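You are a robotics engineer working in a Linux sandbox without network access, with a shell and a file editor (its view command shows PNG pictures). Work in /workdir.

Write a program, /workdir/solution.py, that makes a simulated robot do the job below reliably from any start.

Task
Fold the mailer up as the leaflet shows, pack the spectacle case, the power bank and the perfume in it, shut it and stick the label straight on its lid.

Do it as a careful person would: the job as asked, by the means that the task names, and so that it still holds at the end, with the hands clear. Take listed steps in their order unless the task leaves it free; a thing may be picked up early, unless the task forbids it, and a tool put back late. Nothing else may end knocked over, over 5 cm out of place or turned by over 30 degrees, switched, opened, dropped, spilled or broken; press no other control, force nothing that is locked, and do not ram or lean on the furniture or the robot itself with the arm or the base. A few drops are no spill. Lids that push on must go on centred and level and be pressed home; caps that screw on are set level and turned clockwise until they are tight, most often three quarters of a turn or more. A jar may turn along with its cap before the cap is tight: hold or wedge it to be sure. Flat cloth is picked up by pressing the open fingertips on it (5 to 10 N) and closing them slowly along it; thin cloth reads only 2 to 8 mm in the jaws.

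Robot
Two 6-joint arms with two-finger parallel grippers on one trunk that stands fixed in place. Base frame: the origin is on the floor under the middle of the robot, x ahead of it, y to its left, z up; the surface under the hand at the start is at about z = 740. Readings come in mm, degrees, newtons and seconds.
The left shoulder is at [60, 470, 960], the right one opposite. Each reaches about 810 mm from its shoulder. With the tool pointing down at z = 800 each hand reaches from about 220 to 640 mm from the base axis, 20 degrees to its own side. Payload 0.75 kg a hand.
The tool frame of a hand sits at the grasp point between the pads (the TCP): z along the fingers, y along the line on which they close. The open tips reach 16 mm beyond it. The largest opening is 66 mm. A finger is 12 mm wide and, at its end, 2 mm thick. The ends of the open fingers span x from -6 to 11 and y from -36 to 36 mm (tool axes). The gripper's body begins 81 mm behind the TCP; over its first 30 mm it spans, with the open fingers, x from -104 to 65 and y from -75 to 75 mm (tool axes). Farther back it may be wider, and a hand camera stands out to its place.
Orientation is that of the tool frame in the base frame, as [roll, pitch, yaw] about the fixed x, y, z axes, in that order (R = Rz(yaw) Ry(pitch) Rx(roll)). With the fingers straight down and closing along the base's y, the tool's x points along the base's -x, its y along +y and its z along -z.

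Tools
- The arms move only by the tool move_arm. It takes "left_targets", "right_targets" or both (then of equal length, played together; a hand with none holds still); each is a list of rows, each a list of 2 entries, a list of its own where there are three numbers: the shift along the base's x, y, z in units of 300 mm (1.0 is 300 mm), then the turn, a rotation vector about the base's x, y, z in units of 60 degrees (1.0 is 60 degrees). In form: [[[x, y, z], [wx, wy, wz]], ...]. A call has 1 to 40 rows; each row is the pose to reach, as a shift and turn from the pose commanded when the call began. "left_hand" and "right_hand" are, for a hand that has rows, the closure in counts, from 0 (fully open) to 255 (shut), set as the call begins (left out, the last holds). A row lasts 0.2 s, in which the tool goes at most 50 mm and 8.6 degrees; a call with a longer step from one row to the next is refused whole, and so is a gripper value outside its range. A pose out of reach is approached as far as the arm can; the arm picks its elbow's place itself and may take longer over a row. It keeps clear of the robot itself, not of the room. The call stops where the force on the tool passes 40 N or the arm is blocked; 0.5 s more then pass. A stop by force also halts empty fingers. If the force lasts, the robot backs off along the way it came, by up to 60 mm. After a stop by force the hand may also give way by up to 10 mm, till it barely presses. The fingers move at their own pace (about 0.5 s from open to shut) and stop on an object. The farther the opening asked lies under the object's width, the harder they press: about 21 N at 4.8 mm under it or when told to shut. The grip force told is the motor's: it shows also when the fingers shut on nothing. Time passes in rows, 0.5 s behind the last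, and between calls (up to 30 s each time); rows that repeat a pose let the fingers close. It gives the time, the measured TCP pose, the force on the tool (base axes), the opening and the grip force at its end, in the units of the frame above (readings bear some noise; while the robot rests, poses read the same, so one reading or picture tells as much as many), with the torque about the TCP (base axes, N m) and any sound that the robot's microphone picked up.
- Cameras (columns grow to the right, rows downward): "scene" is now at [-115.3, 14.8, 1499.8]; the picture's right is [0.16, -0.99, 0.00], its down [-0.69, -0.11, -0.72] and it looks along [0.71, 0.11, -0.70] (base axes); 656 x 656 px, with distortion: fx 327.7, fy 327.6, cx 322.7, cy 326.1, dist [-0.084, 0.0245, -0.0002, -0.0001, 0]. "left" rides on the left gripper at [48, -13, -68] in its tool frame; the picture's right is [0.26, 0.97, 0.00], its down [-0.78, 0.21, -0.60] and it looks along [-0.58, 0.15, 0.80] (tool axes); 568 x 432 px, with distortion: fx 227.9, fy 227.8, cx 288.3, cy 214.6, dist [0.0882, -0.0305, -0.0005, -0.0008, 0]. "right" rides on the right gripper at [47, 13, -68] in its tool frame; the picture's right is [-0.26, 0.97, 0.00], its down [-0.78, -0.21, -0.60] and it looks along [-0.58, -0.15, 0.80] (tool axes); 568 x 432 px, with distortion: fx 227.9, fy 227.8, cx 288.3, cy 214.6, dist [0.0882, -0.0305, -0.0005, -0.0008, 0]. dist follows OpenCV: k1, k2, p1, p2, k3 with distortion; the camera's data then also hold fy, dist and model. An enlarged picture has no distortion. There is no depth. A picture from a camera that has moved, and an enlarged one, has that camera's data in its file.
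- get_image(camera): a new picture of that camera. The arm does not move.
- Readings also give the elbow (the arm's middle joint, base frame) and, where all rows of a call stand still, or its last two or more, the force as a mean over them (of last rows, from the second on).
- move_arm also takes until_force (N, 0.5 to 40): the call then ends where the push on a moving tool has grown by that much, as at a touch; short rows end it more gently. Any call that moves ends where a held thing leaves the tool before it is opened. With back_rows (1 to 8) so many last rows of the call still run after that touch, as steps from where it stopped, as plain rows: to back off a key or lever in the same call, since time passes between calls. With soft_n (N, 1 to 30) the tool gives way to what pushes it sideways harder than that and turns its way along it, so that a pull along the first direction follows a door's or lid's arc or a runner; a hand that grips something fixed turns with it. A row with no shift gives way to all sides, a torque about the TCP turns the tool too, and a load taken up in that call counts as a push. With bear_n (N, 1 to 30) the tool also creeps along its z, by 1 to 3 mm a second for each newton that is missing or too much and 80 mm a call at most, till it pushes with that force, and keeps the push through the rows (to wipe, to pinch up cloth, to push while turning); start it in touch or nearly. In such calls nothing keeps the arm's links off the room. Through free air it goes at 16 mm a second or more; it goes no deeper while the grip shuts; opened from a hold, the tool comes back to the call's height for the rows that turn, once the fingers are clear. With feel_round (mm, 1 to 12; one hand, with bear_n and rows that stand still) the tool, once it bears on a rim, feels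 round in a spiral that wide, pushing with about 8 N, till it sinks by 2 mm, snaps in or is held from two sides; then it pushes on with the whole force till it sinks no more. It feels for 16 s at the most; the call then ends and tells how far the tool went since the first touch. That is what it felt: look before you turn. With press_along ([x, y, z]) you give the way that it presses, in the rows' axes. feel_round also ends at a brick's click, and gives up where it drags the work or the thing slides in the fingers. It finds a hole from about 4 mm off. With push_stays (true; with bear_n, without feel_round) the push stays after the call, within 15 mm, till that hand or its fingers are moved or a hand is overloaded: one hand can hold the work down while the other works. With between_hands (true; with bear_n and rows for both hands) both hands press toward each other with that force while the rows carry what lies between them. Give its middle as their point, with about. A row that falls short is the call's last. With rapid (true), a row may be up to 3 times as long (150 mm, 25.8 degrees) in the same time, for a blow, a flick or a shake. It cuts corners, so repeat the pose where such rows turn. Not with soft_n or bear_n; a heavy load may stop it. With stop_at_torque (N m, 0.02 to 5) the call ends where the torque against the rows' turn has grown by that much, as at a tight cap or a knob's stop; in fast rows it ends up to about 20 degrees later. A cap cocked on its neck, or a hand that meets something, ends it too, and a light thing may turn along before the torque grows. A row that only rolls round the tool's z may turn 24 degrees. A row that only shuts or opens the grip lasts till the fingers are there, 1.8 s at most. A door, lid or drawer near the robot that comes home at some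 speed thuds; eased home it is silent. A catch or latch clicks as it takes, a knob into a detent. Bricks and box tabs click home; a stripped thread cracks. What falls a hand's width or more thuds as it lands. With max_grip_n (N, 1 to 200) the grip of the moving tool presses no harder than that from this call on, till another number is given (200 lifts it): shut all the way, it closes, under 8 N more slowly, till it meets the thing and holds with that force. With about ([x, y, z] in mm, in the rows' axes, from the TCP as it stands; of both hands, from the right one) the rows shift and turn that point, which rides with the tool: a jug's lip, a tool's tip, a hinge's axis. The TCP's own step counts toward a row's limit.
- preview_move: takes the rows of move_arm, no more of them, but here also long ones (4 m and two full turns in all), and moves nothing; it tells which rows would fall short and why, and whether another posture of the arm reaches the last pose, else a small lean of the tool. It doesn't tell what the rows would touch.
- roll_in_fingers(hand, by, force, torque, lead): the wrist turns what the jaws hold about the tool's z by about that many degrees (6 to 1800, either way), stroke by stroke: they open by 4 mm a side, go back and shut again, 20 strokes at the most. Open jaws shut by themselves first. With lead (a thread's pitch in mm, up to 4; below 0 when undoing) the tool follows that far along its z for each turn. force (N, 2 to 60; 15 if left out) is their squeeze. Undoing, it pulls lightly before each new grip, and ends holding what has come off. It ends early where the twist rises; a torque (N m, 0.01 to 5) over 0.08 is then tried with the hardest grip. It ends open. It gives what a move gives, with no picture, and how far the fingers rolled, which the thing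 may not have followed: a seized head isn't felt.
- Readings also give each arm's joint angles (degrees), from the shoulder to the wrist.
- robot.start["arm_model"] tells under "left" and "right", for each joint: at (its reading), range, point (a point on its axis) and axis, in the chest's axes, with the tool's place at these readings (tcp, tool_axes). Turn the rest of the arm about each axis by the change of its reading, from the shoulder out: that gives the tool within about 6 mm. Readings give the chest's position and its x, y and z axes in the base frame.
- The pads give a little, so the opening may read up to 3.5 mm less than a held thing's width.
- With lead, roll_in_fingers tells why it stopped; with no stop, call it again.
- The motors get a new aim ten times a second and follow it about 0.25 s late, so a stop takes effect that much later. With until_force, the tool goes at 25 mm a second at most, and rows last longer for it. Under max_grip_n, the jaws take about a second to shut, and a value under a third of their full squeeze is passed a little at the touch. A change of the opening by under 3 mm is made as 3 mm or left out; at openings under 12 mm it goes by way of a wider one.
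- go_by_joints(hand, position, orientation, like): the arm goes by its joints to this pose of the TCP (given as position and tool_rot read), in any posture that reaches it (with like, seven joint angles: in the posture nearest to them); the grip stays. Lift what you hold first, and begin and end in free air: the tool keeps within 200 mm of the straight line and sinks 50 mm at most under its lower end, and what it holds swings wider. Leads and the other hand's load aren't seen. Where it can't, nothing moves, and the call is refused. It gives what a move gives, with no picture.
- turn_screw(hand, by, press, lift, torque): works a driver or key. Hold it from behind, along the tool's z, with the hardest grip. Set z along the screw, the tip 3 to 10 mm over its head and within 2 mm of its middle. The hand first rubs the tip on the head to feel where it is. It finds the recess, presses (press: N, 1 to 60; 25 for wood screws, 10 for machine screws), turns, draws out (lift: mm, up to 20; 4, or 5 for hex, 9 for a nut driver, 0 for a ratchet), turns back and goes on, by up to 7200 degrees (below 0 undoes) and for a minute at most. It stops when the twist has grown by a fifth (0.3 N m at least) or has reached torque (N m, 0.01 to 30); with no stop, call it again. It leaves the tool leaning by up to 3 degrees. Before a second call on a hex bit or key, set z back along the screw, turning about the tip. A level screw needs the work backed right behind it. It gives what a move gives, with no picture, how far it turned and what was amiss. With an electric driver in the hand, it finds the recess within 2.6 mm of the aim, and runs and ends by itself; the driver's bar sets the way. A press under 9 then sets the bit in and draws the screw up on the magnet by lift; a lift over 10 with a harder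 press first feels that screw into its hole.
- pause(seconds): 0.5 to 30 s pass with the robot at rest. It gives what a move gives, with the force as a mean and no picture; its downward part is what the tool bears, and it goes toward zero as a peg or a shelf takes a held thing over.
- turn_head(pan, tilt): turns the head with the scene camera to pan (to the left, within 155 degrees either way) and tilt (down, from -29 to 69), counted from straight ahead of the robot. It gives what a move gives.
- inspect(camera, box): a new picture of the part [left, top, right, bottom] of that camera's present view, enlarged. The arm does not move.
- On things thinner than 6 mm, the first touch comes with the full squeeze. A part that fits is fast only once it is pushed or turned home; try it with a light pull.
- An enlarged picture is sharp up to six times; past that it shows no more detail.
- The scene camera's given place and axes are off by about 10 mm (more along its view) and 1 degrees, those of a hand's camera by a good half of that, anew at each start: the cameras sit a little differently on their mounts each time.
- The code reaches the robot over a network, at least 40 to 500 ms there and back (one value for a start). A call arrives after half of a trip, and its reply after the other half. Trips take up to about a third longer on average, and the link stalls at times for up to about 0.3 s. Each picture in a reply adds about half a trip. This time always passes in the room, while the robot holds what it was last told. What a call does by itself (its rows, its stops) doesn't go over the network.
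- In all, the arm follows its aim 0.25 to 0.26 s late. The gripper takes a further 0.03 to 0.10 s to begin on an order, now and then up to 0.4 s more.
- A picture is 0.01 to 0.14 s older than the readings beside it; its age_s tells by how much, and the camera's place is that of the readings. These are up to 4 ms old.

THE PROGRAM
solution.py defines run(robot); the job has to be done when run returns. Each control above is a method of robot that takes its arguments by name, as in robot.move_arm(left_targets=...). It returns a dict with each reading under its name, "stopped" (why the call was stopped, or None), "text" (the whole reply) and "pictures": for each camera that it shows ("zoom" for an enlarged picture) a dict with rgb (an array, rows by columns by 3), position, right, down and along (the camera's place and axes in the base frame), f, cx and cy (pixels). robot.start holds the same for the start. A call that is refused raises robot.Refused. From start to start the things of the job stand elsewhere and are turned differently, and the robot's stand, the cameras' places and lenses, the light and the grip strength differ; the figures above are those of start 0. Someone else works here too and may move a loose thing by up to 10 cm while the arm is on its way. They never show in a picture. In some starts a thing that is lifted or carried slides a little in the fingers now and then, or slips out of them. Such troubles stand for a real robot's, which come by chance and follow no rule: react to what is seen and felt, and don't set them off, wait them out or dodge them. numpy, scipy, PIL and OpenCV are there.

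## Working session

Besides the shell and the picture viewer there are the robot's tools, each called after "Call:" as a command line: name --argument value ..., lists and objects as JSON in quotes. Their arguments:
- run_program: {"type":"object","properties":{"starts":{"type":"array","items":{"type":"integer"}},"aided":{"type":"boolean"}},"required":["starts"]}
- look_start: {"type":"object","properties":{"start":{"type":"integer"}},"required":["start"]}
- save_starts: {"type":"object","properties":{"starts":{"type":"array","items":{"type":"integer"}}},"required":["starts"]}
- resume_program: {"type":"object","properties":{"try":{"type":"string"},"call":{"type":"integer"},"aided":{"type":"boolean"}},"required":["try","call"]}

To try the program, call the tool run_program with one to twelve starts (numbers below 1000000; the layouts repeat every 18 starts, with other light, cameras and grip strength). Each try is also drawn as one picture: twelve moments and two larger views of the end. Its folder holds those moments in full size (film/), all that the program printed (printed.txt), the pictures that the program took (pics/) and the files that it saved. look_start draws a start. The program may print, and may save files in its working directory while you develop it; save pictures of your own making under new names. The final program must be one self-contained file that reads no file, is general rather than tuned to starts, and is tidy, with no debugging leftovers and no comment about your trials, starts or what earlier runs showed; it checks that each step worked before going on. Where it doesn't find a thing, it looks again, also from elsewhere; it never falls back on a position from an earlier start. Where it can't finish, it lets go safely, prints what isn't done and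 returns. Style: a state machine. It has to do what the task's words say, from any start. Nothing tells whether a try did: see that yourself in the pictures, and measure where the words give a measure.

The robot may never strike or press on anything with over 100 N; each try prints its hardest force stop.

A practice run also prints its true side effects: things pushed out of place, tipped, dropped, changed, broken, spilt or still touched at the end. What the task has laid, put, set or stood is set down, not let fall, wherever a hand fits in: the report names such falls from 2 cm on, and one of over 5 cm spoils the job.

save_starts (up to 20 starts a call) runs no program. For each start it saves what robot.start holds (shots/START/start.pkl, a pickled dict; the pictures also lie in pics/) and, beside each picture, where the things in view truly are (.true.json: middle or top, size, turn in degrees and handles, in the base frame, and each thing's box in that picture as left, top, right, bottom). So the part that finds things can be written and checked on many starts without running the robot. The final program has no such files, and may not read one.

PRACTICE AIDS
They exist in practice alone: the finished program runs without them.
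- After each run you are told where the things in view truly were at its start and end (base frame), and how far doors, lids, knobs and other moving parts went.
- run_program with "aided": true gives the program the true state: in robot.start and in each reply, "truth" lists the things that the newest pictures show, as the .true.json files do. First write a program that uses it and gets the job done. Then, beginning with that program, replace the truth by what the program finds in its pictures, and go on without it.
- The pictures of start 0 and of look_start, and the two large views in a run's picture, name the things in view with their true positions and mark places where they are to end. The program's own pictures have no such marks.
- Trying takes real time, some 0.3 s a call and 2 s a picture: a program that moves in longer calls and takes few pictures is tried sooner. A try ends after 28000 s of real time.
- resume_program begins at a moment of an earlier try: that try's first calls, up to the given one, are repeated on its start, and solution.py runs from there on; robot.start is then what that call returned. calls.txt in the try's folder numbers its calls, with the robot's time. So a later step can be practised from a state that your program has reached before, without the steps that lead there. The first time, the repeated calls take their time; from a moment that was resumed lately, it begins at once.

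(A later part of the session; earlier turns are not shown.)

```bash
cd /workdir; ls; ls dev; wc -l dev/*.py
```

```text
__pycache__
dev
parts.py
pics
runs
shots
solution.py
start0
summ.py
cal.pkl
core.py
d1.py
d2.py
dbg.py
dev_st.py
dry.py
e1.py
e10.py
e11.py
e12.py
e13.py
e14.py
e15.py
e2.py
e3.py
e4.py
e5.py
e6.py
e7.py
e8.py
e9.py
fold.py
hand.py
job0.py
lib0.py
mk.sh
model.py
o.sh
opt.py
see.py
t1.py
t10.py
t11.py
t12.py
t13.py
t2.py
t3.py
t4.py
t5.py
t6.py
t7.py
t8.py
t9.py
v.py
vis0.py
   352 dev/core.py
     7 dev/d1.py
    21 dev/d2.py
    70 dev/dbg.py
    14 dev/dev_st.py
    81 dev/dry.py
    20 dev/e1.py
    29 dev/e10.py
    28 dev/e11.py
    26 dev/e12.py
    21 dev/e13.py
    37 dev/e14.py
    17 dev/e15.py
    23 dev/e2.py
    31 dev/e3.py
    31 dev/e4.py
    27 dev/e5.py
    27 dev/e6.py
    18 dev/e7.py
    23 dev/e8.py
    19 dev/e9.py
   123 dev/fold.py
    61 dev/hand.py
    69 dev/job0.py
   113 dev/lib0.py
    31 dev/model.py
    39 dev/opt.py
   219 dev/see.py
    34 dev/t1.py
     7 dev/t10.py
    11 dev/t11.py
     7 dev/t12.py
    14 dev/t13.py
    15 dev/t2.py
     7 dev/t3.py
    31 dev/t4.py
    27 dev/t5.py
    23 dev/t6.py
    38 dev/t7.py
    33 dev/t8.py
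    31 dev/t9.py
    23 dev/v.py
    41 dev/vis0.py
  1919 total
```

```bash
cd /workdir/dev; cat core.py
```

```text
"""Folds the mailer, packs it, shuts it and labels it."""
from collections import namedtuple
from itertools import takewhile

import cv2
import numpy as np
from scipy.ndimage import map_coordinates
from scipy.optimize import least_squares
from scipy.spatial.transform import Rotation

HANDS = ("left", "right")
SIDE = {"left": 1, "right": -1}
OTHER = {"left": "right", "right": "left"}
TABLE = 740.0
UP = np.array([0.0, 0.0, 1.0])
DOWN = np.diag([-1.0, 1.0, -1.0])
OPEN, SHUT = 66.0, 0.0


class Trouble(Exception):
    """A step did not work."""


class Halt(Trouble):
    """A move was stopped or fell short."""


# ---------------------------------------------------------------- geometry

def vec(*values):
    return np.array(values, float)


def unit(v):
    v = np.asarray(v, float)
    return v / np.linalg.norm(v)


def rot(v):
    """Rotation matrix of a rotation vector in degrees."""
    return cv2.Rodrigues(np.radians(np.asarray(v, float)))[0]


def rotvec(R):
    return np.degrees(Rotation.from_matrix(R).as_rotvec())


def Rx(a):
    c, s = np.cos(np.radians(a)), np.sin(np.radians(a))
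    return np.array([[1, 0, 0], [0, c, -s], [0, s, c]])


def Ry(a):
    c, s = np.cos(np.radians(a)), np.sin(np.radians(a))
    return np.array([[c, 0, s], [0, 1, 0], [-s, 0, c]])


def Rz(a):
    c, s = np.cos(np.radians(a)), np.sin(np.radians(a))
    return np.array([[c, -s, 0], [s, c, 0], [0, 0, 1]])


def wrap(a, period=360.0):
    return (a + period / 2) % period - period / 2


def leaning(heading, lean, roll=0.0):
    """Tool axes with the fingers leaning from straight down toward a heading; at roll 0 the jaws are level."""
    return Rz(heading) @ Ry(-lean) @ DOWN @ Rz(roll)


def axes(along, closing):
    """Tool axes from the way that the fingers point and the way of the tool's y."""
    z = unit(along)
    y = unit(closing - z * (closing @ z))
    return np.column_stack([np.cross(y, z), y, z])


# ---------------------------------------------------------------- arms

UPPER_ARM, FOREARM, HAND_LENGTH = vec(59.55, 0, 300), 300.0, 199.75
JOINT_RANGE = np.array([[-175, 175], [-104, 70], [2, 178], [-175, 175], [-105, 126], [-175, 175]], float)
JOINT_LAG = vec(0.1, 0.7, 0.4, 0.2, 0.2, 0.22)       # degrees by which a moving joint trails its command
JOINT_GIVE = vec(0.8, 0.215, 0.27, 0.5, 0.27, 1.0)   # degrees by which it gives for each N m
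TIP = vec(0, 0, 16)
Row = namedtuple("Row", "aim q way push command")


def shoulder(hand):
    return vec(60, 470 * SIDE[hand], 960)


def links(hand, q):
    """Elbow, wrist, TCP and tool axes of the ideal arm."""
    s = -SIDE[hand]
    upper = Rz(s * q[0]) @ Ry(q[1])
    fore = upper @ Ry(q[2])
    tool = fore @ Rz(s * q[3]) @ Ry(q[4]) @ Rz(s * q[5])
    elbow = shoulder(hand) + upper @ UPPER_ARM
    wrist = elbow + fore[:, 2] * FOREARM
    return elbow, wrist, wrist + tool[:, 2] * HAND_LENGTH, tool


def solve_joints(hand, p, R, like=None):
    """Joint angles of the ideal arm for a TCP pose, or None where it is too far."""
    s = -SIDE[hand]
    w = p - R[:, 2] * HAND_LENGTH - shoulder(hand)
    out, far, upper = np.hypot(w[0], w[1]), np.linalg.norm(w), np.linalg.norm(UPPER_ARM)
    if not 60 < far < upper + FOREARM:
        return None
    lift = np.arctan2(out, w[2]) - np.arccos((upper ** 2 + far ** 2 - FOREARM ** 2) / (2 * upper * far))
    fore = np.degrees(np.arctan2(out - upper * np.sin(lift), w[2] - upper * np.cos(lift)))
    turn = np.degrees(np.arctan2(w[1], w[0]))
    pitch = np.degrees(lift - np.arctan2(UPPER_ARM[0], UPPER_ARM[2]))
    M = (Rz(turn) @ Ry(fore)).T @ R
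    a, b, c = np.degrees([np.arctan2(M[1, 2], M[0, 2]), np.arccos(np.clip(M[2, 2], -1, 1)),
                          np.arctan2(M[2, 1], -M[2, 0])])
    both = [wrap(vec(s * turn, pitch, fore - pitch, s * (a + flip), b * (1 - flip / 90), s * (c + flip)))
            for flip in (0, 180)]
    return both[0] if like is None else min(both, key=lambda q: np.abs(q - like).sum())


def joint_loads(hand, q, push):
    """Torques (N m) about the joints from the arm's weight, and those that make the fingertips exert a force."""
    elbow, wrist, p, R = links(hand, q)
    s, root = -SIDE[hand], shoulder(hand)
    base = Rz(s * q[0])
    axis = np.array([s * UP, base[:, 1], base[:, 1], s * unit(wrist - elbow),
                     (base @ Ry(q[1] + q[2]) @ Rz(s * q[3]))[:, 1], s * R[:, 2]])
    origin = np.array([root, root, elbow, wrist, wrist, wrist])
    masses = ((0.8, root + 0.7 * (elbow - root), 2), (0.75, elbow + 0.55 * (wrist - elbow), 3),
              (0.75, wrist + R @ vec(-8, 0, 95), 6))
    weight = sum(-9.81e-3 * kg * np.cross(axis, at - origin)[:, 2] * (np.arange(6) < joints) for kg, at, joints in masses)
    return weight, np.cross(axis, p + R @ TIP - origin) @ push / 1000


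class Arm:
    """One arm's readings, its commanded pose and the errors that lie between its readings and the truth."""

    def __init__(self, hand):
        self.hand = hand
        self.errors = np.zeros(17)      # joint zeros (6), shoulder shift (3) and tilt (2), camera shift (3) and turn (3)
        self.way = np.zeros(6)          # the way that each joint went last, -1 to 1
        self.sag = vec(0, 0.17, 0.17, 0.7, 0.6, 0)      # degrees by which a joint sinks for each N m of weight
        self.trim = np.zeros(3)
        self.push = np.zeros(3)         # the force that the fingertips are told to exert
        self.opening = OPEN
        self.read = self.q = self.force = self.gap = self.commanded = self.aim = self.aim_q = None

    def take(self, reply):
        R = Rotation.from_euler("xyz", reply[self.hand + "_tool_rot"], degrees=True).as_matrix()
        self.read = np.array(reply[self.hand + "_position"], float), R
        told = np.delete(np.array(reply[self.hand + "_joint angles"], float), 2)
        exact = solve_joints(self.hand, *self.read, like=told)
        self.q = exact if exact is not None and np.abs(exact - told).max() < 0.4 else told
        self.force = np.array(reply[self.hand + "_force"], float)
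        self.gap = reply[self.hand + "_finger_gap"]

    def pose(self, q=None, errors=None):
        """The true TCP pose at these readings."""
        e = self.errors if errors is None else errors
        p, R = links(self.hand, (self.q if q is None else q) + e[:6])[2:]
        tilt, root = rot([e[9], e[10], 0]), shoulder(self.hand)
        return root + e[6:9] + tilt @ (p - root), tilt @ R

    def point(self, offset=TIP):
        p, R = self.pose()
        return p + R @ offset

    def readings_for(self, p, R, like=None):
        """The joint readings at which the TCP truly has this pose, or None."""
        e, root = self.errors, shoulder(self.hand)
        tilt = rot([e[9], e[10], 0])
        q = solve_joints(self.hand, root + tilt.T @ (p - e[6:9] - root), tilt.T @ R, like)
        return None if q is None else q - e[:6]

    def command_for(self, q, way, push):
        """The pose to command so that the joints come to these readings."""
        weight, load = joint_loads(self.hand, q, push)
        return links(self.hand, q + way * JOINT_LAG - weight * self.sag + load * JOINT_GIVE)[2:]

    def row_after(self, last, aim, push):
        q = self.readings_for(aim[0] + self.trim, aim[1], last.q)
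        if q is None or np.abs(q - last.q).max() > 60 or (np.abs(q - JOINT_RANGE.mean(1)) > np.ptp(JOINT_RANGE, axis=1) / 2 - 2).any():
            raise Trouble(f"the {self.hand} hand does not reach")
        way = np.clip(last.way + (q - last.q) / 0.25, -1, 1)
        return Row(aim, q, way, push, self.command_for(q, way, push))

    def start_over(self):
        """Aims at where the tool is, as the robot does after a stop."""
        self.commanded, self.aim, self.aim_q = self.read, self.pose(), self.q
        self.way, self.trim, self.push = np.zeros(6), np.zeros(3), np.zeros(3)

    def learn_sag(self):
        """After a move through free air, learns from where the shoulder and the elbow came to rest."""
        weight = joint_loads(self.hand, self.q, np.zeros(3))[0]
        for joint in (1, 2):
            if abs(self.way[joint]) == 1 and weight[joint] > 2:
                self.sag[joint] += 0.3 * np.clip((self.q - self.aim_q)[joint] / weight[joint], -0.2, 0.2)

    def room(self, p, R):
        """How many degrees the joints keep from their ends and from a straight wrist or elbow."""
        q = self.readings_for(p, R)
        if q is None:
            return -99.0
        return min((q - JOINT_RANGE[:, 0]).min(), (JOINT_RANGE[:, 1] - q).min(), q[4] - 8, q[2] - 18)


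def span(a, b, step, turn):
    """How many steps of these sizes lie between two poses."""
    return max(np.linalg.norm(b[0] - a[0]) / step, np.linalg.norm(rotvec(b[1] @ a[1].T)) / turn)


def between(a, b, t, pivot=np.zeros(3)):
    """A pose between two, with a point of the tool on a straight line."""
    return pose_at((a[0] + a[1] @ pivot) * (1 - t) + (b[0] + b[1] @ pivot) * t, rot(rotvec(b[1] @ a[1].T) * t) @ a[1], pivot)


def pose_at(point, R, offset=TIP):
    """The TCP pose that puts a point of the tool at a place."""
    return np.asarray(point, float) - R @ offset, R


class Rig:
    """The robot, moved in true poses."""

    def __init__(self, robot):
        self.robot = robot
        self.arms = {hand: Arm(hand) for hand in HANDS}
        self.scene_error = np.zeros(6)
        self.scene = None
        self.reply = self.take(robot.start)

    def take(self, reply):
        for arm in self.arms.values():
            arm.take(reply)
        self.reply = reply
        return reply

    def jump(self, hand, pose):
        """Goes to a pose through free air by the joints, after which the commanded pose is known."""
        arm = self.arms[hand]
        q = arm.readings_for(*pose)
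        p, R = arm.command_for(q, np.zeros(6), np.zeros(3))
        angles = Rotation.from_matrix(R).as_euler("xyz", degrees=True)
        self.take(self.robot.go_by_joints(hand=hand, position=p.tolist(), orientation=angles.tolist(),
                                          like=np.insert(q, 2, 0).tolist()))
        arm.commanded, arm.aim, arm.aim_q = (p, R), pose, q
        arm.trim, arm.push, arm.way = np.zeros(3), np.zeros(3), np.zeros(6)

    def rows_for(self, paths, pushes, step, turn, pivot):
        """Cuts the paths into rows; a row gives for each hand the aim, its readings, way and push, and the command."""
        rows = [{hand: Row(arm.aim, arm.aim_q, arm.way, arm.push, arm.commanded)
                 for hand, arm in self.arms.items() if hand in paths}]
        for k in range(max(len(path) for path in paths.values())):
            start = rows[-1]
            goals = {hand: path[min(k, len(path) - 1)] for hand, path in paths.items()}
            push = {hand: pushes[hand][min(k, len(pushes[hand]) - 1)] for hand in paths}
            count = int(np.ceil(max(max(span(start[hand].aim, goal, step, turn), 1,
                                        np.linalg.norm(push[hand] - start[hand].push) / 3)
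                                    for hand, goal in goals.items())))
            for t in np.arange(1, count + 1) / count:
                last = rows[-1]
                row = {hand: self.arms[hand].row_after(last[hand], between(start[hand].aim, goal, t, pivot),
                                                       start[hand].push * (1 - t) + push[hand] * t)
                       for hand, goal in goals.items()}
                parts = int(max(span(last[hand].command, row[hand].command, 48, 8.3) for hand in row)) + 1
                rows += [{hand: row[hand]._replace(command=between(last[hand].command, row[hand].command, n / parts))
                          for hand in row} for n in range(1, parts + 1)]
        return rows[1:]

    def move(self, paths, step=40.0, turn=7.0, rest=0, grip=None, push=None, pivot=TIP, **options):
        """Moves hands along lists of true poses; push gives the force that a hand is to exert, or one for each pose."""
        pushes = {hand: np.atleast_2d((push or {}).get(hand, np.zeros(3))) for hand in paths}
        rows = self.rows_for(paths, pushes, step, turn, pivot)
        rows += rows[-1:] * rest
        for hand, gap in (grip or {}).items():
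            self.arms[hand].opening = gap
        while rows:
            count = sum(1 for _ in takewhile(lambda row: all(span(self.arms[hand].commanded, row[hand].command, 1e4, 160) < 1
                                                             for hand in row), rows[:40]))
            call, done, rows = dict(options), rows[:count], rows[count:]
            for hand in paths:
                p0, R0 = self.arms[hand].commanded
                call[hand + "_targets"] = [[((p - p0) / 300).tolist(), (rotvec(R @ R0.T) / 60).tolist()]
                                           for p, R in (row[hand].command for row in done)]
                call[hand + "_hand"] = round(255 * (1 - self.arms[hand].opening / OPEN))
            reply = self.take(self.robot.move_arm(**call))
            for hand, row in done[-1].items():
                arm = self.arms[hand]
                arm.aim, arm.aim_q, arm.way, arm.push, arm.commanded = row
            if reply["stopped"] or "out of reach" in reply["text"]:
                for arm in self.arms.values():
                    arm.start_over()
                raise Halt(reply["stopped"] or "a hand fell short of its way")

    def by_joints(self, hand, pose):
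        """Poses on the way to a pose on which all joints turn evenly."""
        arm = self.arms[hand]
        q = arm.readings_for(*pose)
        if q is None:
            raise Trouble(f"the {hand} hand does not reach")
        count = int(np.abs(q - arm.aim_q).max() / 12) + 1
        return [arm.pose(arm.aim_q + (q - arm.aim_q) * t) for t in np.arange(1, count + 1) / count]

    def go(self, hand, *poses, **options):
        for name in ("grip", "push"):
            if name in options:
                options[name] = {hand: options[name]}
        self.move({hand: list(poses)}, **options)

    def shift(self, hand, by, **options):
        p, R = self.arms[hand].aim
        self.go(hand, (p + by, R), **options)

    def grip(self, hand, opening, rest=2, **options):
        self.go(hand, self.arms[hand].aim, grip=opening, rest=rest, **options)

    def miss(self, hand, offset=TIP):
        """By how much a point of the tool falls short of its aim."""
        arm = self.arms[hand]
        return arm.aim[0] + arm.aim[1] @ offset - arm.point(offset)

    def settle(self, hand, offset=TIP, within=0.8, tries=3):
        """Trims the command in free air till the point is at its aim."""
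        arm = self.arms[hand]
        for _ in range(tries):
            miss = self.miss(hand, offset)
            if np.linalg.norm(miss) < within:
                break
            arm.trim = np.clip(arm.trim + 0.6 * miss, -6, 6)
            self.go(hand, arm.aim, rest=1)

    def look(self, camera, at=None, half=None):
        """A picture of a camera; with a point and a half width, an enlarged one of what lies round that point."""
        if at is None:
            view = View(self.robot.get_image(camera=camera)["pictures"][camera])
        else:
            middle = self.scene.project(at)
            size = half * self.scene.focal[0] / ((at - self.scene.pose[0]) @ self.scene.pose[1][:, 2])
            box = np.clip(np.r_[middle - size, middle + size], 0, self.scene.rgb.shape[0]).astype(int)
            view = View(self.robot.inspect(camera=camera, box=box.tolist())["pictures"]["zoom"])
        if camera == "scene":
            view.pose = moved(view.told, self.scene_error)
            if at is None:
                self.scene = view
        else:
            arm = self.arms[camera]
            p, R = arm.read
            view.hand, view.q, view.mount = camera, arm.q, (R.T @ (view.told[0] - p), R.T @ view.told[1])
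            view.pose = hand_camera(arm, view.q, view.mount)
        return view
```

```bash
cd /workdir/dev; cat see.py model.py job0.py
```

```text
# ---------------------------------------------------------------- pictures

class View:
    """A picture with the place of its camera as told and as believed."""

    def __init__(self, picture):
        self.rgb = picture["rgb"]
        self.focal = vec(picture["f"], picture.get("fy", picture["f"]))
        self.centre = vec(picture["cx"], picture["cy"])
        self.dist = np.array(picture.get("dist", np.zeros(5)), float)
        self.told = np.array(picture["position"], float), np.column_stack([picture[k] for k in ("right", "down", "along")])
        self.pose = self.told
        smooth = cv2.GaussianBlur(self.rgb.astype(np.float32), (0, 0), 0.8)
        self.light = smooth.mean(-1)
        self.brown = (smooth[..., 0] - smooth[..., 2]) / (smooth[..., 0] + smooth[..., 2] + 40)

    def project(self, points, pose=None):
        """The pixels of points; those far off the camera's axis come out far off the picture."""
        p, R = pose or self.pose
        local = (np.asarray(points, float) - p) @ R
        depth = np.maximum(local[..., 2], 0.05 * np.linalg.norm(local, axis=-1))
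        x, y = local[..., 0] / depth, local[..., 1] / depth
        r2, d = np.minimum(x * x + y * y, 3.2), self.dist
        k = 1 + d[0] * r2 + d[1] * r2 * r2
        bent = np.stack([x * k + 2 * d[2] * x * y + d[3] * (r2 + 2 * x * x),
                         y * k + d[2] * (r2 + 2 * y * y) + 2 * d[3] * x * y], -1)
        return self.centre + self.focal * bent

    def on_level(self, pixels, z):
        """Where the rays of pixels meet a height."""
        K = np.array([[self.focal[0], 0, self.centre[0]], [0, self.focal[1], self.centre[1]], [0, 0, 1]])
        flat = cv2.undistortPoints(np.asarray(pixels, float).reshape(-1, 1, 2), K, self.dist)[:, 0]
        rays = np.column_stack([flat, np.ones(len(flat))]) @ self.pose[1].T
        return self.pose[0] + rays * ((z - self.pose[0][2]) / rays[:, 2:])

    def sample(self, image, points):
        """The values of an image at the pixels of points, NaN outside it."""
        u = self.project(points)
        if image.ndim == 3:
            return np.stack([read(image[..., k], u) for k in range(3)], -1)
        return read(image, u)


def read(image, pixels):
    return map_coordinates(image, [pixels[..., 1], pixels[..., 0]], output=np.float32, order=1, cval=np.nan)


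def moved(pose, by):
    """A pose shifted and turned along the base's axes."""
    return pose[0] + by[:3], rot(by[3:]) @ pose[1]


def level_grid(low, high, z, step):
    """Points on a level: rows go along x, columns along y."""
    x, y = np.meshgrid(np.arange(low[0], high[0], step), np.arange(low[1], high[1], step), indexing="ij")
    return np.stack([x, y, np.full(x.shape, float(z))], -1)


def edge_frames(view, points, along, outward, pose=None):
    """The pixels of points on edges, and the way across each edge in the picture."""
    u = view.project(points, pose)
    t = view.project(points + 0.5 * along, pose) - u
    n = np.column_stack([-t[:, 1], t[:, 0]]) / (np.linalg.norm(t, axis=1, keepdims=True) + 1e-9)
    return u, n * np.sign(((view.project(points + 0.5 * outward, pose) - u) * n).sum(1, keepdims=True) + 1e-12)


def card_edges(view, u, n, reach):
    """Seeks, across each edge, the step from brown card to a pale ground. Gives the pixels and which were found."""
    steps = np.arange(-reach - 6, reach + 6.01, 0.5)
    line = u[:, None] + n[:, None] * steps[None, :, None]
    brown, light = read(view.brown, line), read(view.light, line)
    drop = np.nan_to_num(np.where((light[:, 24:] > 55) & (light[:, :-24] > 45), brown[:, 10:-14] - brown[:, 14:-10], 0))
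    steps, rows = steps[12:-12], np.arange(len(u))
    k = np.argmax(drop * (1 - 0.3 * np.abs(steps) / reach), 1)
    before, best, after = (drop[rows, np.clip(k + i, 0, len(steps) - 1)] for i in (-1, 0, 1))
    fine = steps[k] + 0.25 * np.clip((before - after) / (before + after - 2 * best - 1e-9), -1, 1)
    return u + n * fine[:, None], best > 0.035


def fit_outline(view, edges, camera_for, spread, reaches):
    """Finds the values at which edges lie on card edges in a picture; camera_for turns values into a camera pose.

    Gives the values, the root of their information matrix and the number of edge points that agree."""
    points = edges[0]
    values = np.zeros(len(spread))
    for reach in reaches:
        u, n = edge_frames(view, *edges, camera_for(values))
        found, ok = card_edges(view, u, n, reach)

        def misses(v):
            return np.r_[((view.project(points[ok], camera_for(v)) - found[ok]) * n[ok]).sum(1), 0.5 * v / spread]

        fit = least_squares(misses, values, loss="soft_l1" if reach > 10 else "cauchy", f_scale=max(0.5, reach / 6),
                            max_nfev=12)
        values = fit.x
    information = fit.jac.T @ fit.jac / 0.25
    return values, information, int((np.abs(fit.fun[:-len(spread)]) < 0.8).sum())


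# ---------------------------------------------------------------- the flat blank

CARD = 2.8
BLANK = [[(-121.5, 12), (-121.5, 94), (-119.6, 96), (-118, 124), (-104, 148), (-66.5, 148), (-62.3, 144)],
         [(-60.3, 150), (-60.3, 160)], [(-56, 162), (-53, 226), (-44, 226)], [(-18, 226), (18, 226)],
         [(44, 226), (53, 226), (56, 162)], [(62.3, 144), (66.5, 148), (104, 148), (118, 124), (119.6, 98)],
         [(128, 99), (130.5, 104), (137, 112.7), (147, 122.4), (161, 132), (174.5, 140), (211.5, 140), (231, 87.5)],
         [(240, 82), (274, 82), (281, 80.5), (288, 76), (293, 69), (295, 61), (295, 0)]]
SLOTS = [line for x in (-43.5, 18.5) for line in ([(x, 88.3), (x + 25, 88.3)], [(x + 25, 93), (x, 93)])]


def edges_of(lines, z, step=6.0):
    """Points along lines and their mirror images, with the way along and the way out (to the left of a line)."""
    points, along, outward = [], [], []
    for line in lines:
        for a, b in zip(np.array(line, float), np.array(line[1:], float)):
            count, d = max(1, int(np.linalg.norm(b - a) / step)), unit(b - a)
            for t in (np.arange(count) + 0.5) / count:
                for s in (1, -1):
                    points.append([*((a + t * (b - a)) * [1, s]), z])
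                    along.append([d[0], s * d[1], 0])
                    outward.append([-d[1], s * d[0], 0])
    return np.array(points), np.array(along), np.array(outward)


class Place:
    """Where a thing stands on the table: its origin and its turn."""

    def __init__(self, x, y, angle, z=TABLE):
        self.origin, self.angle, self.R = vec(x, y, z), angle, Rz(angle)

    def at(self, *local):
        return self.origin + self.way(*local)

    def way(self, *local):
        return np.asarray(local if len(local) == 3 else local[0], float) @ self.R.T

    def local(self, points):
        return (points - self.origin) @ self.R

    def edges(self, edges):
        return self.at(edges[0]), self.way(edges[1]), self.way(edges[2])

    def changed(self, by):
        return Place(self.origin[0] + by[0], self.origin[1] + by[1], self.angle + by[2], self.origin[2])

    def camera_seeing(self, other, pose):
        """The camera pose from which this place looks as the other does from the given pose."""
        return self.at(other.local(pose[0])), self.R @ other.R.T @ pose[1]


def find_blank(view):
    """The rough place of the flat blank in a wide picture and how well its shape agrees (up to 1)."""
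    step, half = 6.0, 52
    grid = level_grid((-150, -700), (1050, 800), TABLE, step)
    brown, light = view.sample(view.brown, grid), view.sample(view.light, grid)
    seen = np.nan_to_num(light) > 80
    pale = np.percentile(brown[seen], 25)
    card = np.where(seen, np.where((brown > pale + 0.09) & (brown < pale + 0.3), 1, -1), 0).astype(np.float32)
    side = np.array([point for line in BLANK for point in line])
    shape = np.vstack([side, side[::-1] * [1, -1]])
    best = 0.0, None
    for angle in range(-180, 180, 3):
        mask = np.zeros((2 * half + 1,) * 2, np.uint8)
        cv2.fillPoly(mask, [np.round((shape @ Rz(angle)[:2, :2].T)[:, ::-1] / step + half).astype(np.int32)], 1)
        pattern = 2.0 * mask - cv2.dilate(mask, np.ones((9, 9), np.uint8))
        score = cv2.matchTemplate(card, pattern.astype(np.float32), cv2.TM_CCORR) / np.abs(pattern).sum()
        row, column = np.unravel_index(np.argmax(score), score.shape)
        if score[row, column] > best[0]:
            best = score[row, column], Place(*grid[row + half, column + half, :2], angle)
    return best[1], best[0]


# ---------------------------------------------------------------- calibration

FLAT_EDGES = edges_of(BLANK + SLOTS, CARD)
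ARM_SPREAD = vec(3, 3, 3, 3, 3, 3, 6, 6, 6, 0.6, 0.6, 6, 6, 6, 0.6, 0.6, 0.6)
POSE_SPREAD = vec(15, 15, 15, 4, 4, 4)
POSE_FLOOR = vec(0.6, 0.6, 0.6, 0.15, 0.15, 0.15)


def hand_camera(arm, q, mount, errors=None):
    """The true pose of a hand's camera, from the joint readings and its told place on the tool."""
    e = arm.errors if errors is None else errors
    p, R = arm.pose(q, e)
    return p + R @ (mount[0] + e[11:14]), R @ rot(e[14:17]) @ mount[1]


class Sighting:
    """The pose of a hand's camera as measured against the flat blank."""

    def __init__(self, view, blank, reaches):
        by, information, self.count = fit_outline(view, blank.edges(FLAT_EDGES), lambda v: moved(view.pose, v),
                                                  POSE_SPREAD, reaches)
        self.view, self.blank, self.pose = view, blank, moved(view.pose, by)
        self.weights = np.linalg.cholesky(np.linalg.inv(np.linalg.inv(information) + np.diag(POSE_FLOOR ** 2))).T

    def miss(self, arm, errors, blank):
        p, R = self.blank.camera_seeing(blank, hand_camera(arm, self.view.q, self.view.mount, errors))
        return self.weights @ np.r_[p - self.pose[0], np.degrees(cv2.Rodrigues(R @ self.pose[1].T)[0][:, 0])]


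def adjust_arms(arms, sightings, blank, rough):
    """Sets the arms' errors so that all sightings agree. Gives the blank's place and each sighting's miss."""
    def parts(v):
        return {"left": v[:17], "right": v[17:34]}, rough.changed(v[34:])

    def misses(v):
        errors, place = parts(v)
        return np.concatenate([s.miss(arms[s.view.hand], errors[s.view.hand], place) for s in sightings]
                              + [v / np.r_[ARM_SPREAD, ARM_SPREAD, 15, 15, 2]])

    start = np.r_[arms["left"].errors, arms["right"].errors, (blank.origin - rough.origin)[:2], blank.angle - rough.angle]
    fit = least_squares(misses, start, loss="soft_l1", f_scale=2.0, max_nfev=10)
    errors, place = parts(fit.x)
    for hand in HANDS:
        arms[hand].errors = errors[hand]
    return place, np.sqrt((fit.fun[:-37].reshape(-1, 6) ** 2).mean(1))


# ---------------------------------------------------------------- the mailer's panels

# Each panel of the left half: its parent, the flat way from its crease outward, the crease's distance that way, and its
# flat outline. Panels whose outline begins on the middle line span both halves.
PANELS = {
    "base": (None, (0, 0), 0, [(-59, 0), (-59, 98), (59, 98), (59, 0)]),
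    "front": ("base", (-1, 0), 59, [(-121.5, 0), (-121.5, 95), (-59, 95), (-59, 0)]),
    "back": ("base", (1, 0), 59, [(59, 0), (59, 95), (122, 95), (122, 0)]),
    "lid": ("back", (1, 0), 122, [(122, 0), (122, 86.5), (238.5, 86.5), (238.5, 0)]),
    "tuck": ("lid", (1, 0), 238.5, [(238.5, 0), (238.5, 82), (274, 82), (288, 76), (295, 61), (295, 0)]),
    "front ear": ("front", (0, 1), 95, [(-119.6, 95), (-118, 124), (-104, 148), (-66.5, 148), (-62.3, 144), (-62.3, 95)]),
    "back ear": ("back", (0, 1), 95, [(62.3, 95), (62.3, 144), (66.5, 148), (104, 148), (118, 124), (119.6, 95)]),
    "outer": ("base", (0, 1), 98, [(-60.3, 98), (-60.3, 161), (60.3, 161), (60.3, 98)]),
    "top": ("outer", (0, 1), 161, [(-56, 161), (-56, 168), (56, 168), (56, 161)]),
    "inner": ("top", (0, 1), 168, [(-56, 168), (-53, 226), (53, 226), (56, 168)]),
    "wing": ("lid", (0, 1), 86.5, [(126, 86.5), (128, 99), (137, 112.7), (161, 132), (174.5, 140), (211.5, 140), (231, 87.5)]),
}
MIRROR = {"left": vec(1, 1, 1), "right": vec(1, -1, 1)}


def folded(panel, angles, points):
    """Where flat points (x, y, z) of a panel of the left half lie with the creases at these angles."""
    points = np.asarray(points, float)
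    while panel != "base":
        parent, (x, y), distance, _ = PANELS[panel]
        crease = vec(x * distance, y * distance, CARD / 2)
        points = crease + (points - crease) @ rot(vec(y, -x, 0) * angles.get(panel, 0.0)).T
        panel = parent
    return points


# ---------------------------------------------------------------- the job

# Where each hand looks at the blank from: fingertip x, y, z by the blank's axes; heading, lean and roll of the left hand.
STATIONS = ((70, 90, 170, -60, 10, -90), (40, 120, 130, -90, 40, -90), (-40, 40, 110, -40, 45, -50),
            (130, 60, 120, -130, 40, -130), (20, 20, 100, -90, 25, -150), (-30, 180, 110, -60, 20, -40),
            (150, 10, 110, -70, 35, -80), (0, 200, 100, -100, 45, -110), (-60, 0, 120, -20, 30, -110),
            (60, 100, 80, -80, 5, -30))


class Setup:
    """Finds the blank and learns from it where the hands and the cameras truly are."""

    def __init__(self, robot):
        self.robot, self.rig = robot, Rig(robot)
        self.arms = self.rig.arms
        self.box = None

    def park(self, *hands):
        self.rig.move({hand: self.rig.by_joints(hand, (vec(270, 440 * SIDE[hand], 1040), DOWN)) for hand in hands},
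                      )

    def survey(self):
        for hand in HANDS:
            self.rig.jump(hand, self.arms[hand].pose())
        self.park(*HANDS)
        for pan, tilt in ((5, 56), (25, 50), (-20, 50)):
            self.rig.take(self.robot.turn_head(pan=pan, tilt=tilt))
            self.box, score = find_blank(self.rig.look("scene"))
            if score > 0.5:
                return
        raise Trouble("the flat mailer is not in sight")

    def calibrate(self):
        rig, rough, sightings = self.rig, self.box, []
        for hand in HANDS:
            s, arm, own = SIDE[hand], self.arms[hand], []
            for x, y, z, heading, lean, roll in STATIONS:
                pose = pose_at(self.box.at(x, s * y, z), leaning(s * heading, lean, s * roll))
                if arm.room(*pose) < 8:
                    continue
                rig.go(hand, *rig.by_joints(hand, pose))
                arm.learn_sag()
                view = rig.look(hand)
                if own:
                    sighting = Sighting(view, self.box, (30, 20, 12, 6, 3, 2) if len(own) < 3 else (12, 6, 3, 2))
                else:
                    sighting = Sighting(view, find_blank(view)[0] or self.box, (45, 30, 20, 12, 6, 3, 2))
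                if sighting.count < 40:
                    continue
                own.append(sighting)
                self.box, misses = adjust_arms(self.arms, sightings + own, self.box, rough)
                arm.aim = arm.pose(arm.aim_q)
            if len(own) < 5:
                raise Trouble(f"the {hand} hand's camera does not see the mailer well")
            sightings += own
            self.park(hand)
        say('cal', misses, self.box.origin, self.box.angle, true_mailer())
        for arm in self.arms.values():
            arm.aim = arm.pose(arm.aim_q)
        view = rig.look("scene", self.box.at(90, 0, 0), 290)
        seen = find_blank(view)[0] or self.box
        pose = self.box.camera_seeing(seen, view.pose)
        view.pose = pose
        by = fit_outline(view, self.box.edges(FLAT_EDGES), lambda v: moved(pose, v), vec(30, 30, 30, 2, 2, 2), (20, 10, 5, 2))[0]
        pose = moved(pose, by)
        rig.scene_error = np.r_[pose[0] - view.told[0], rotvec(pose[1] @ view.told[1].T)]
        rig.scene.pose = moved(rig.scene.told, rig.scene_error)
```

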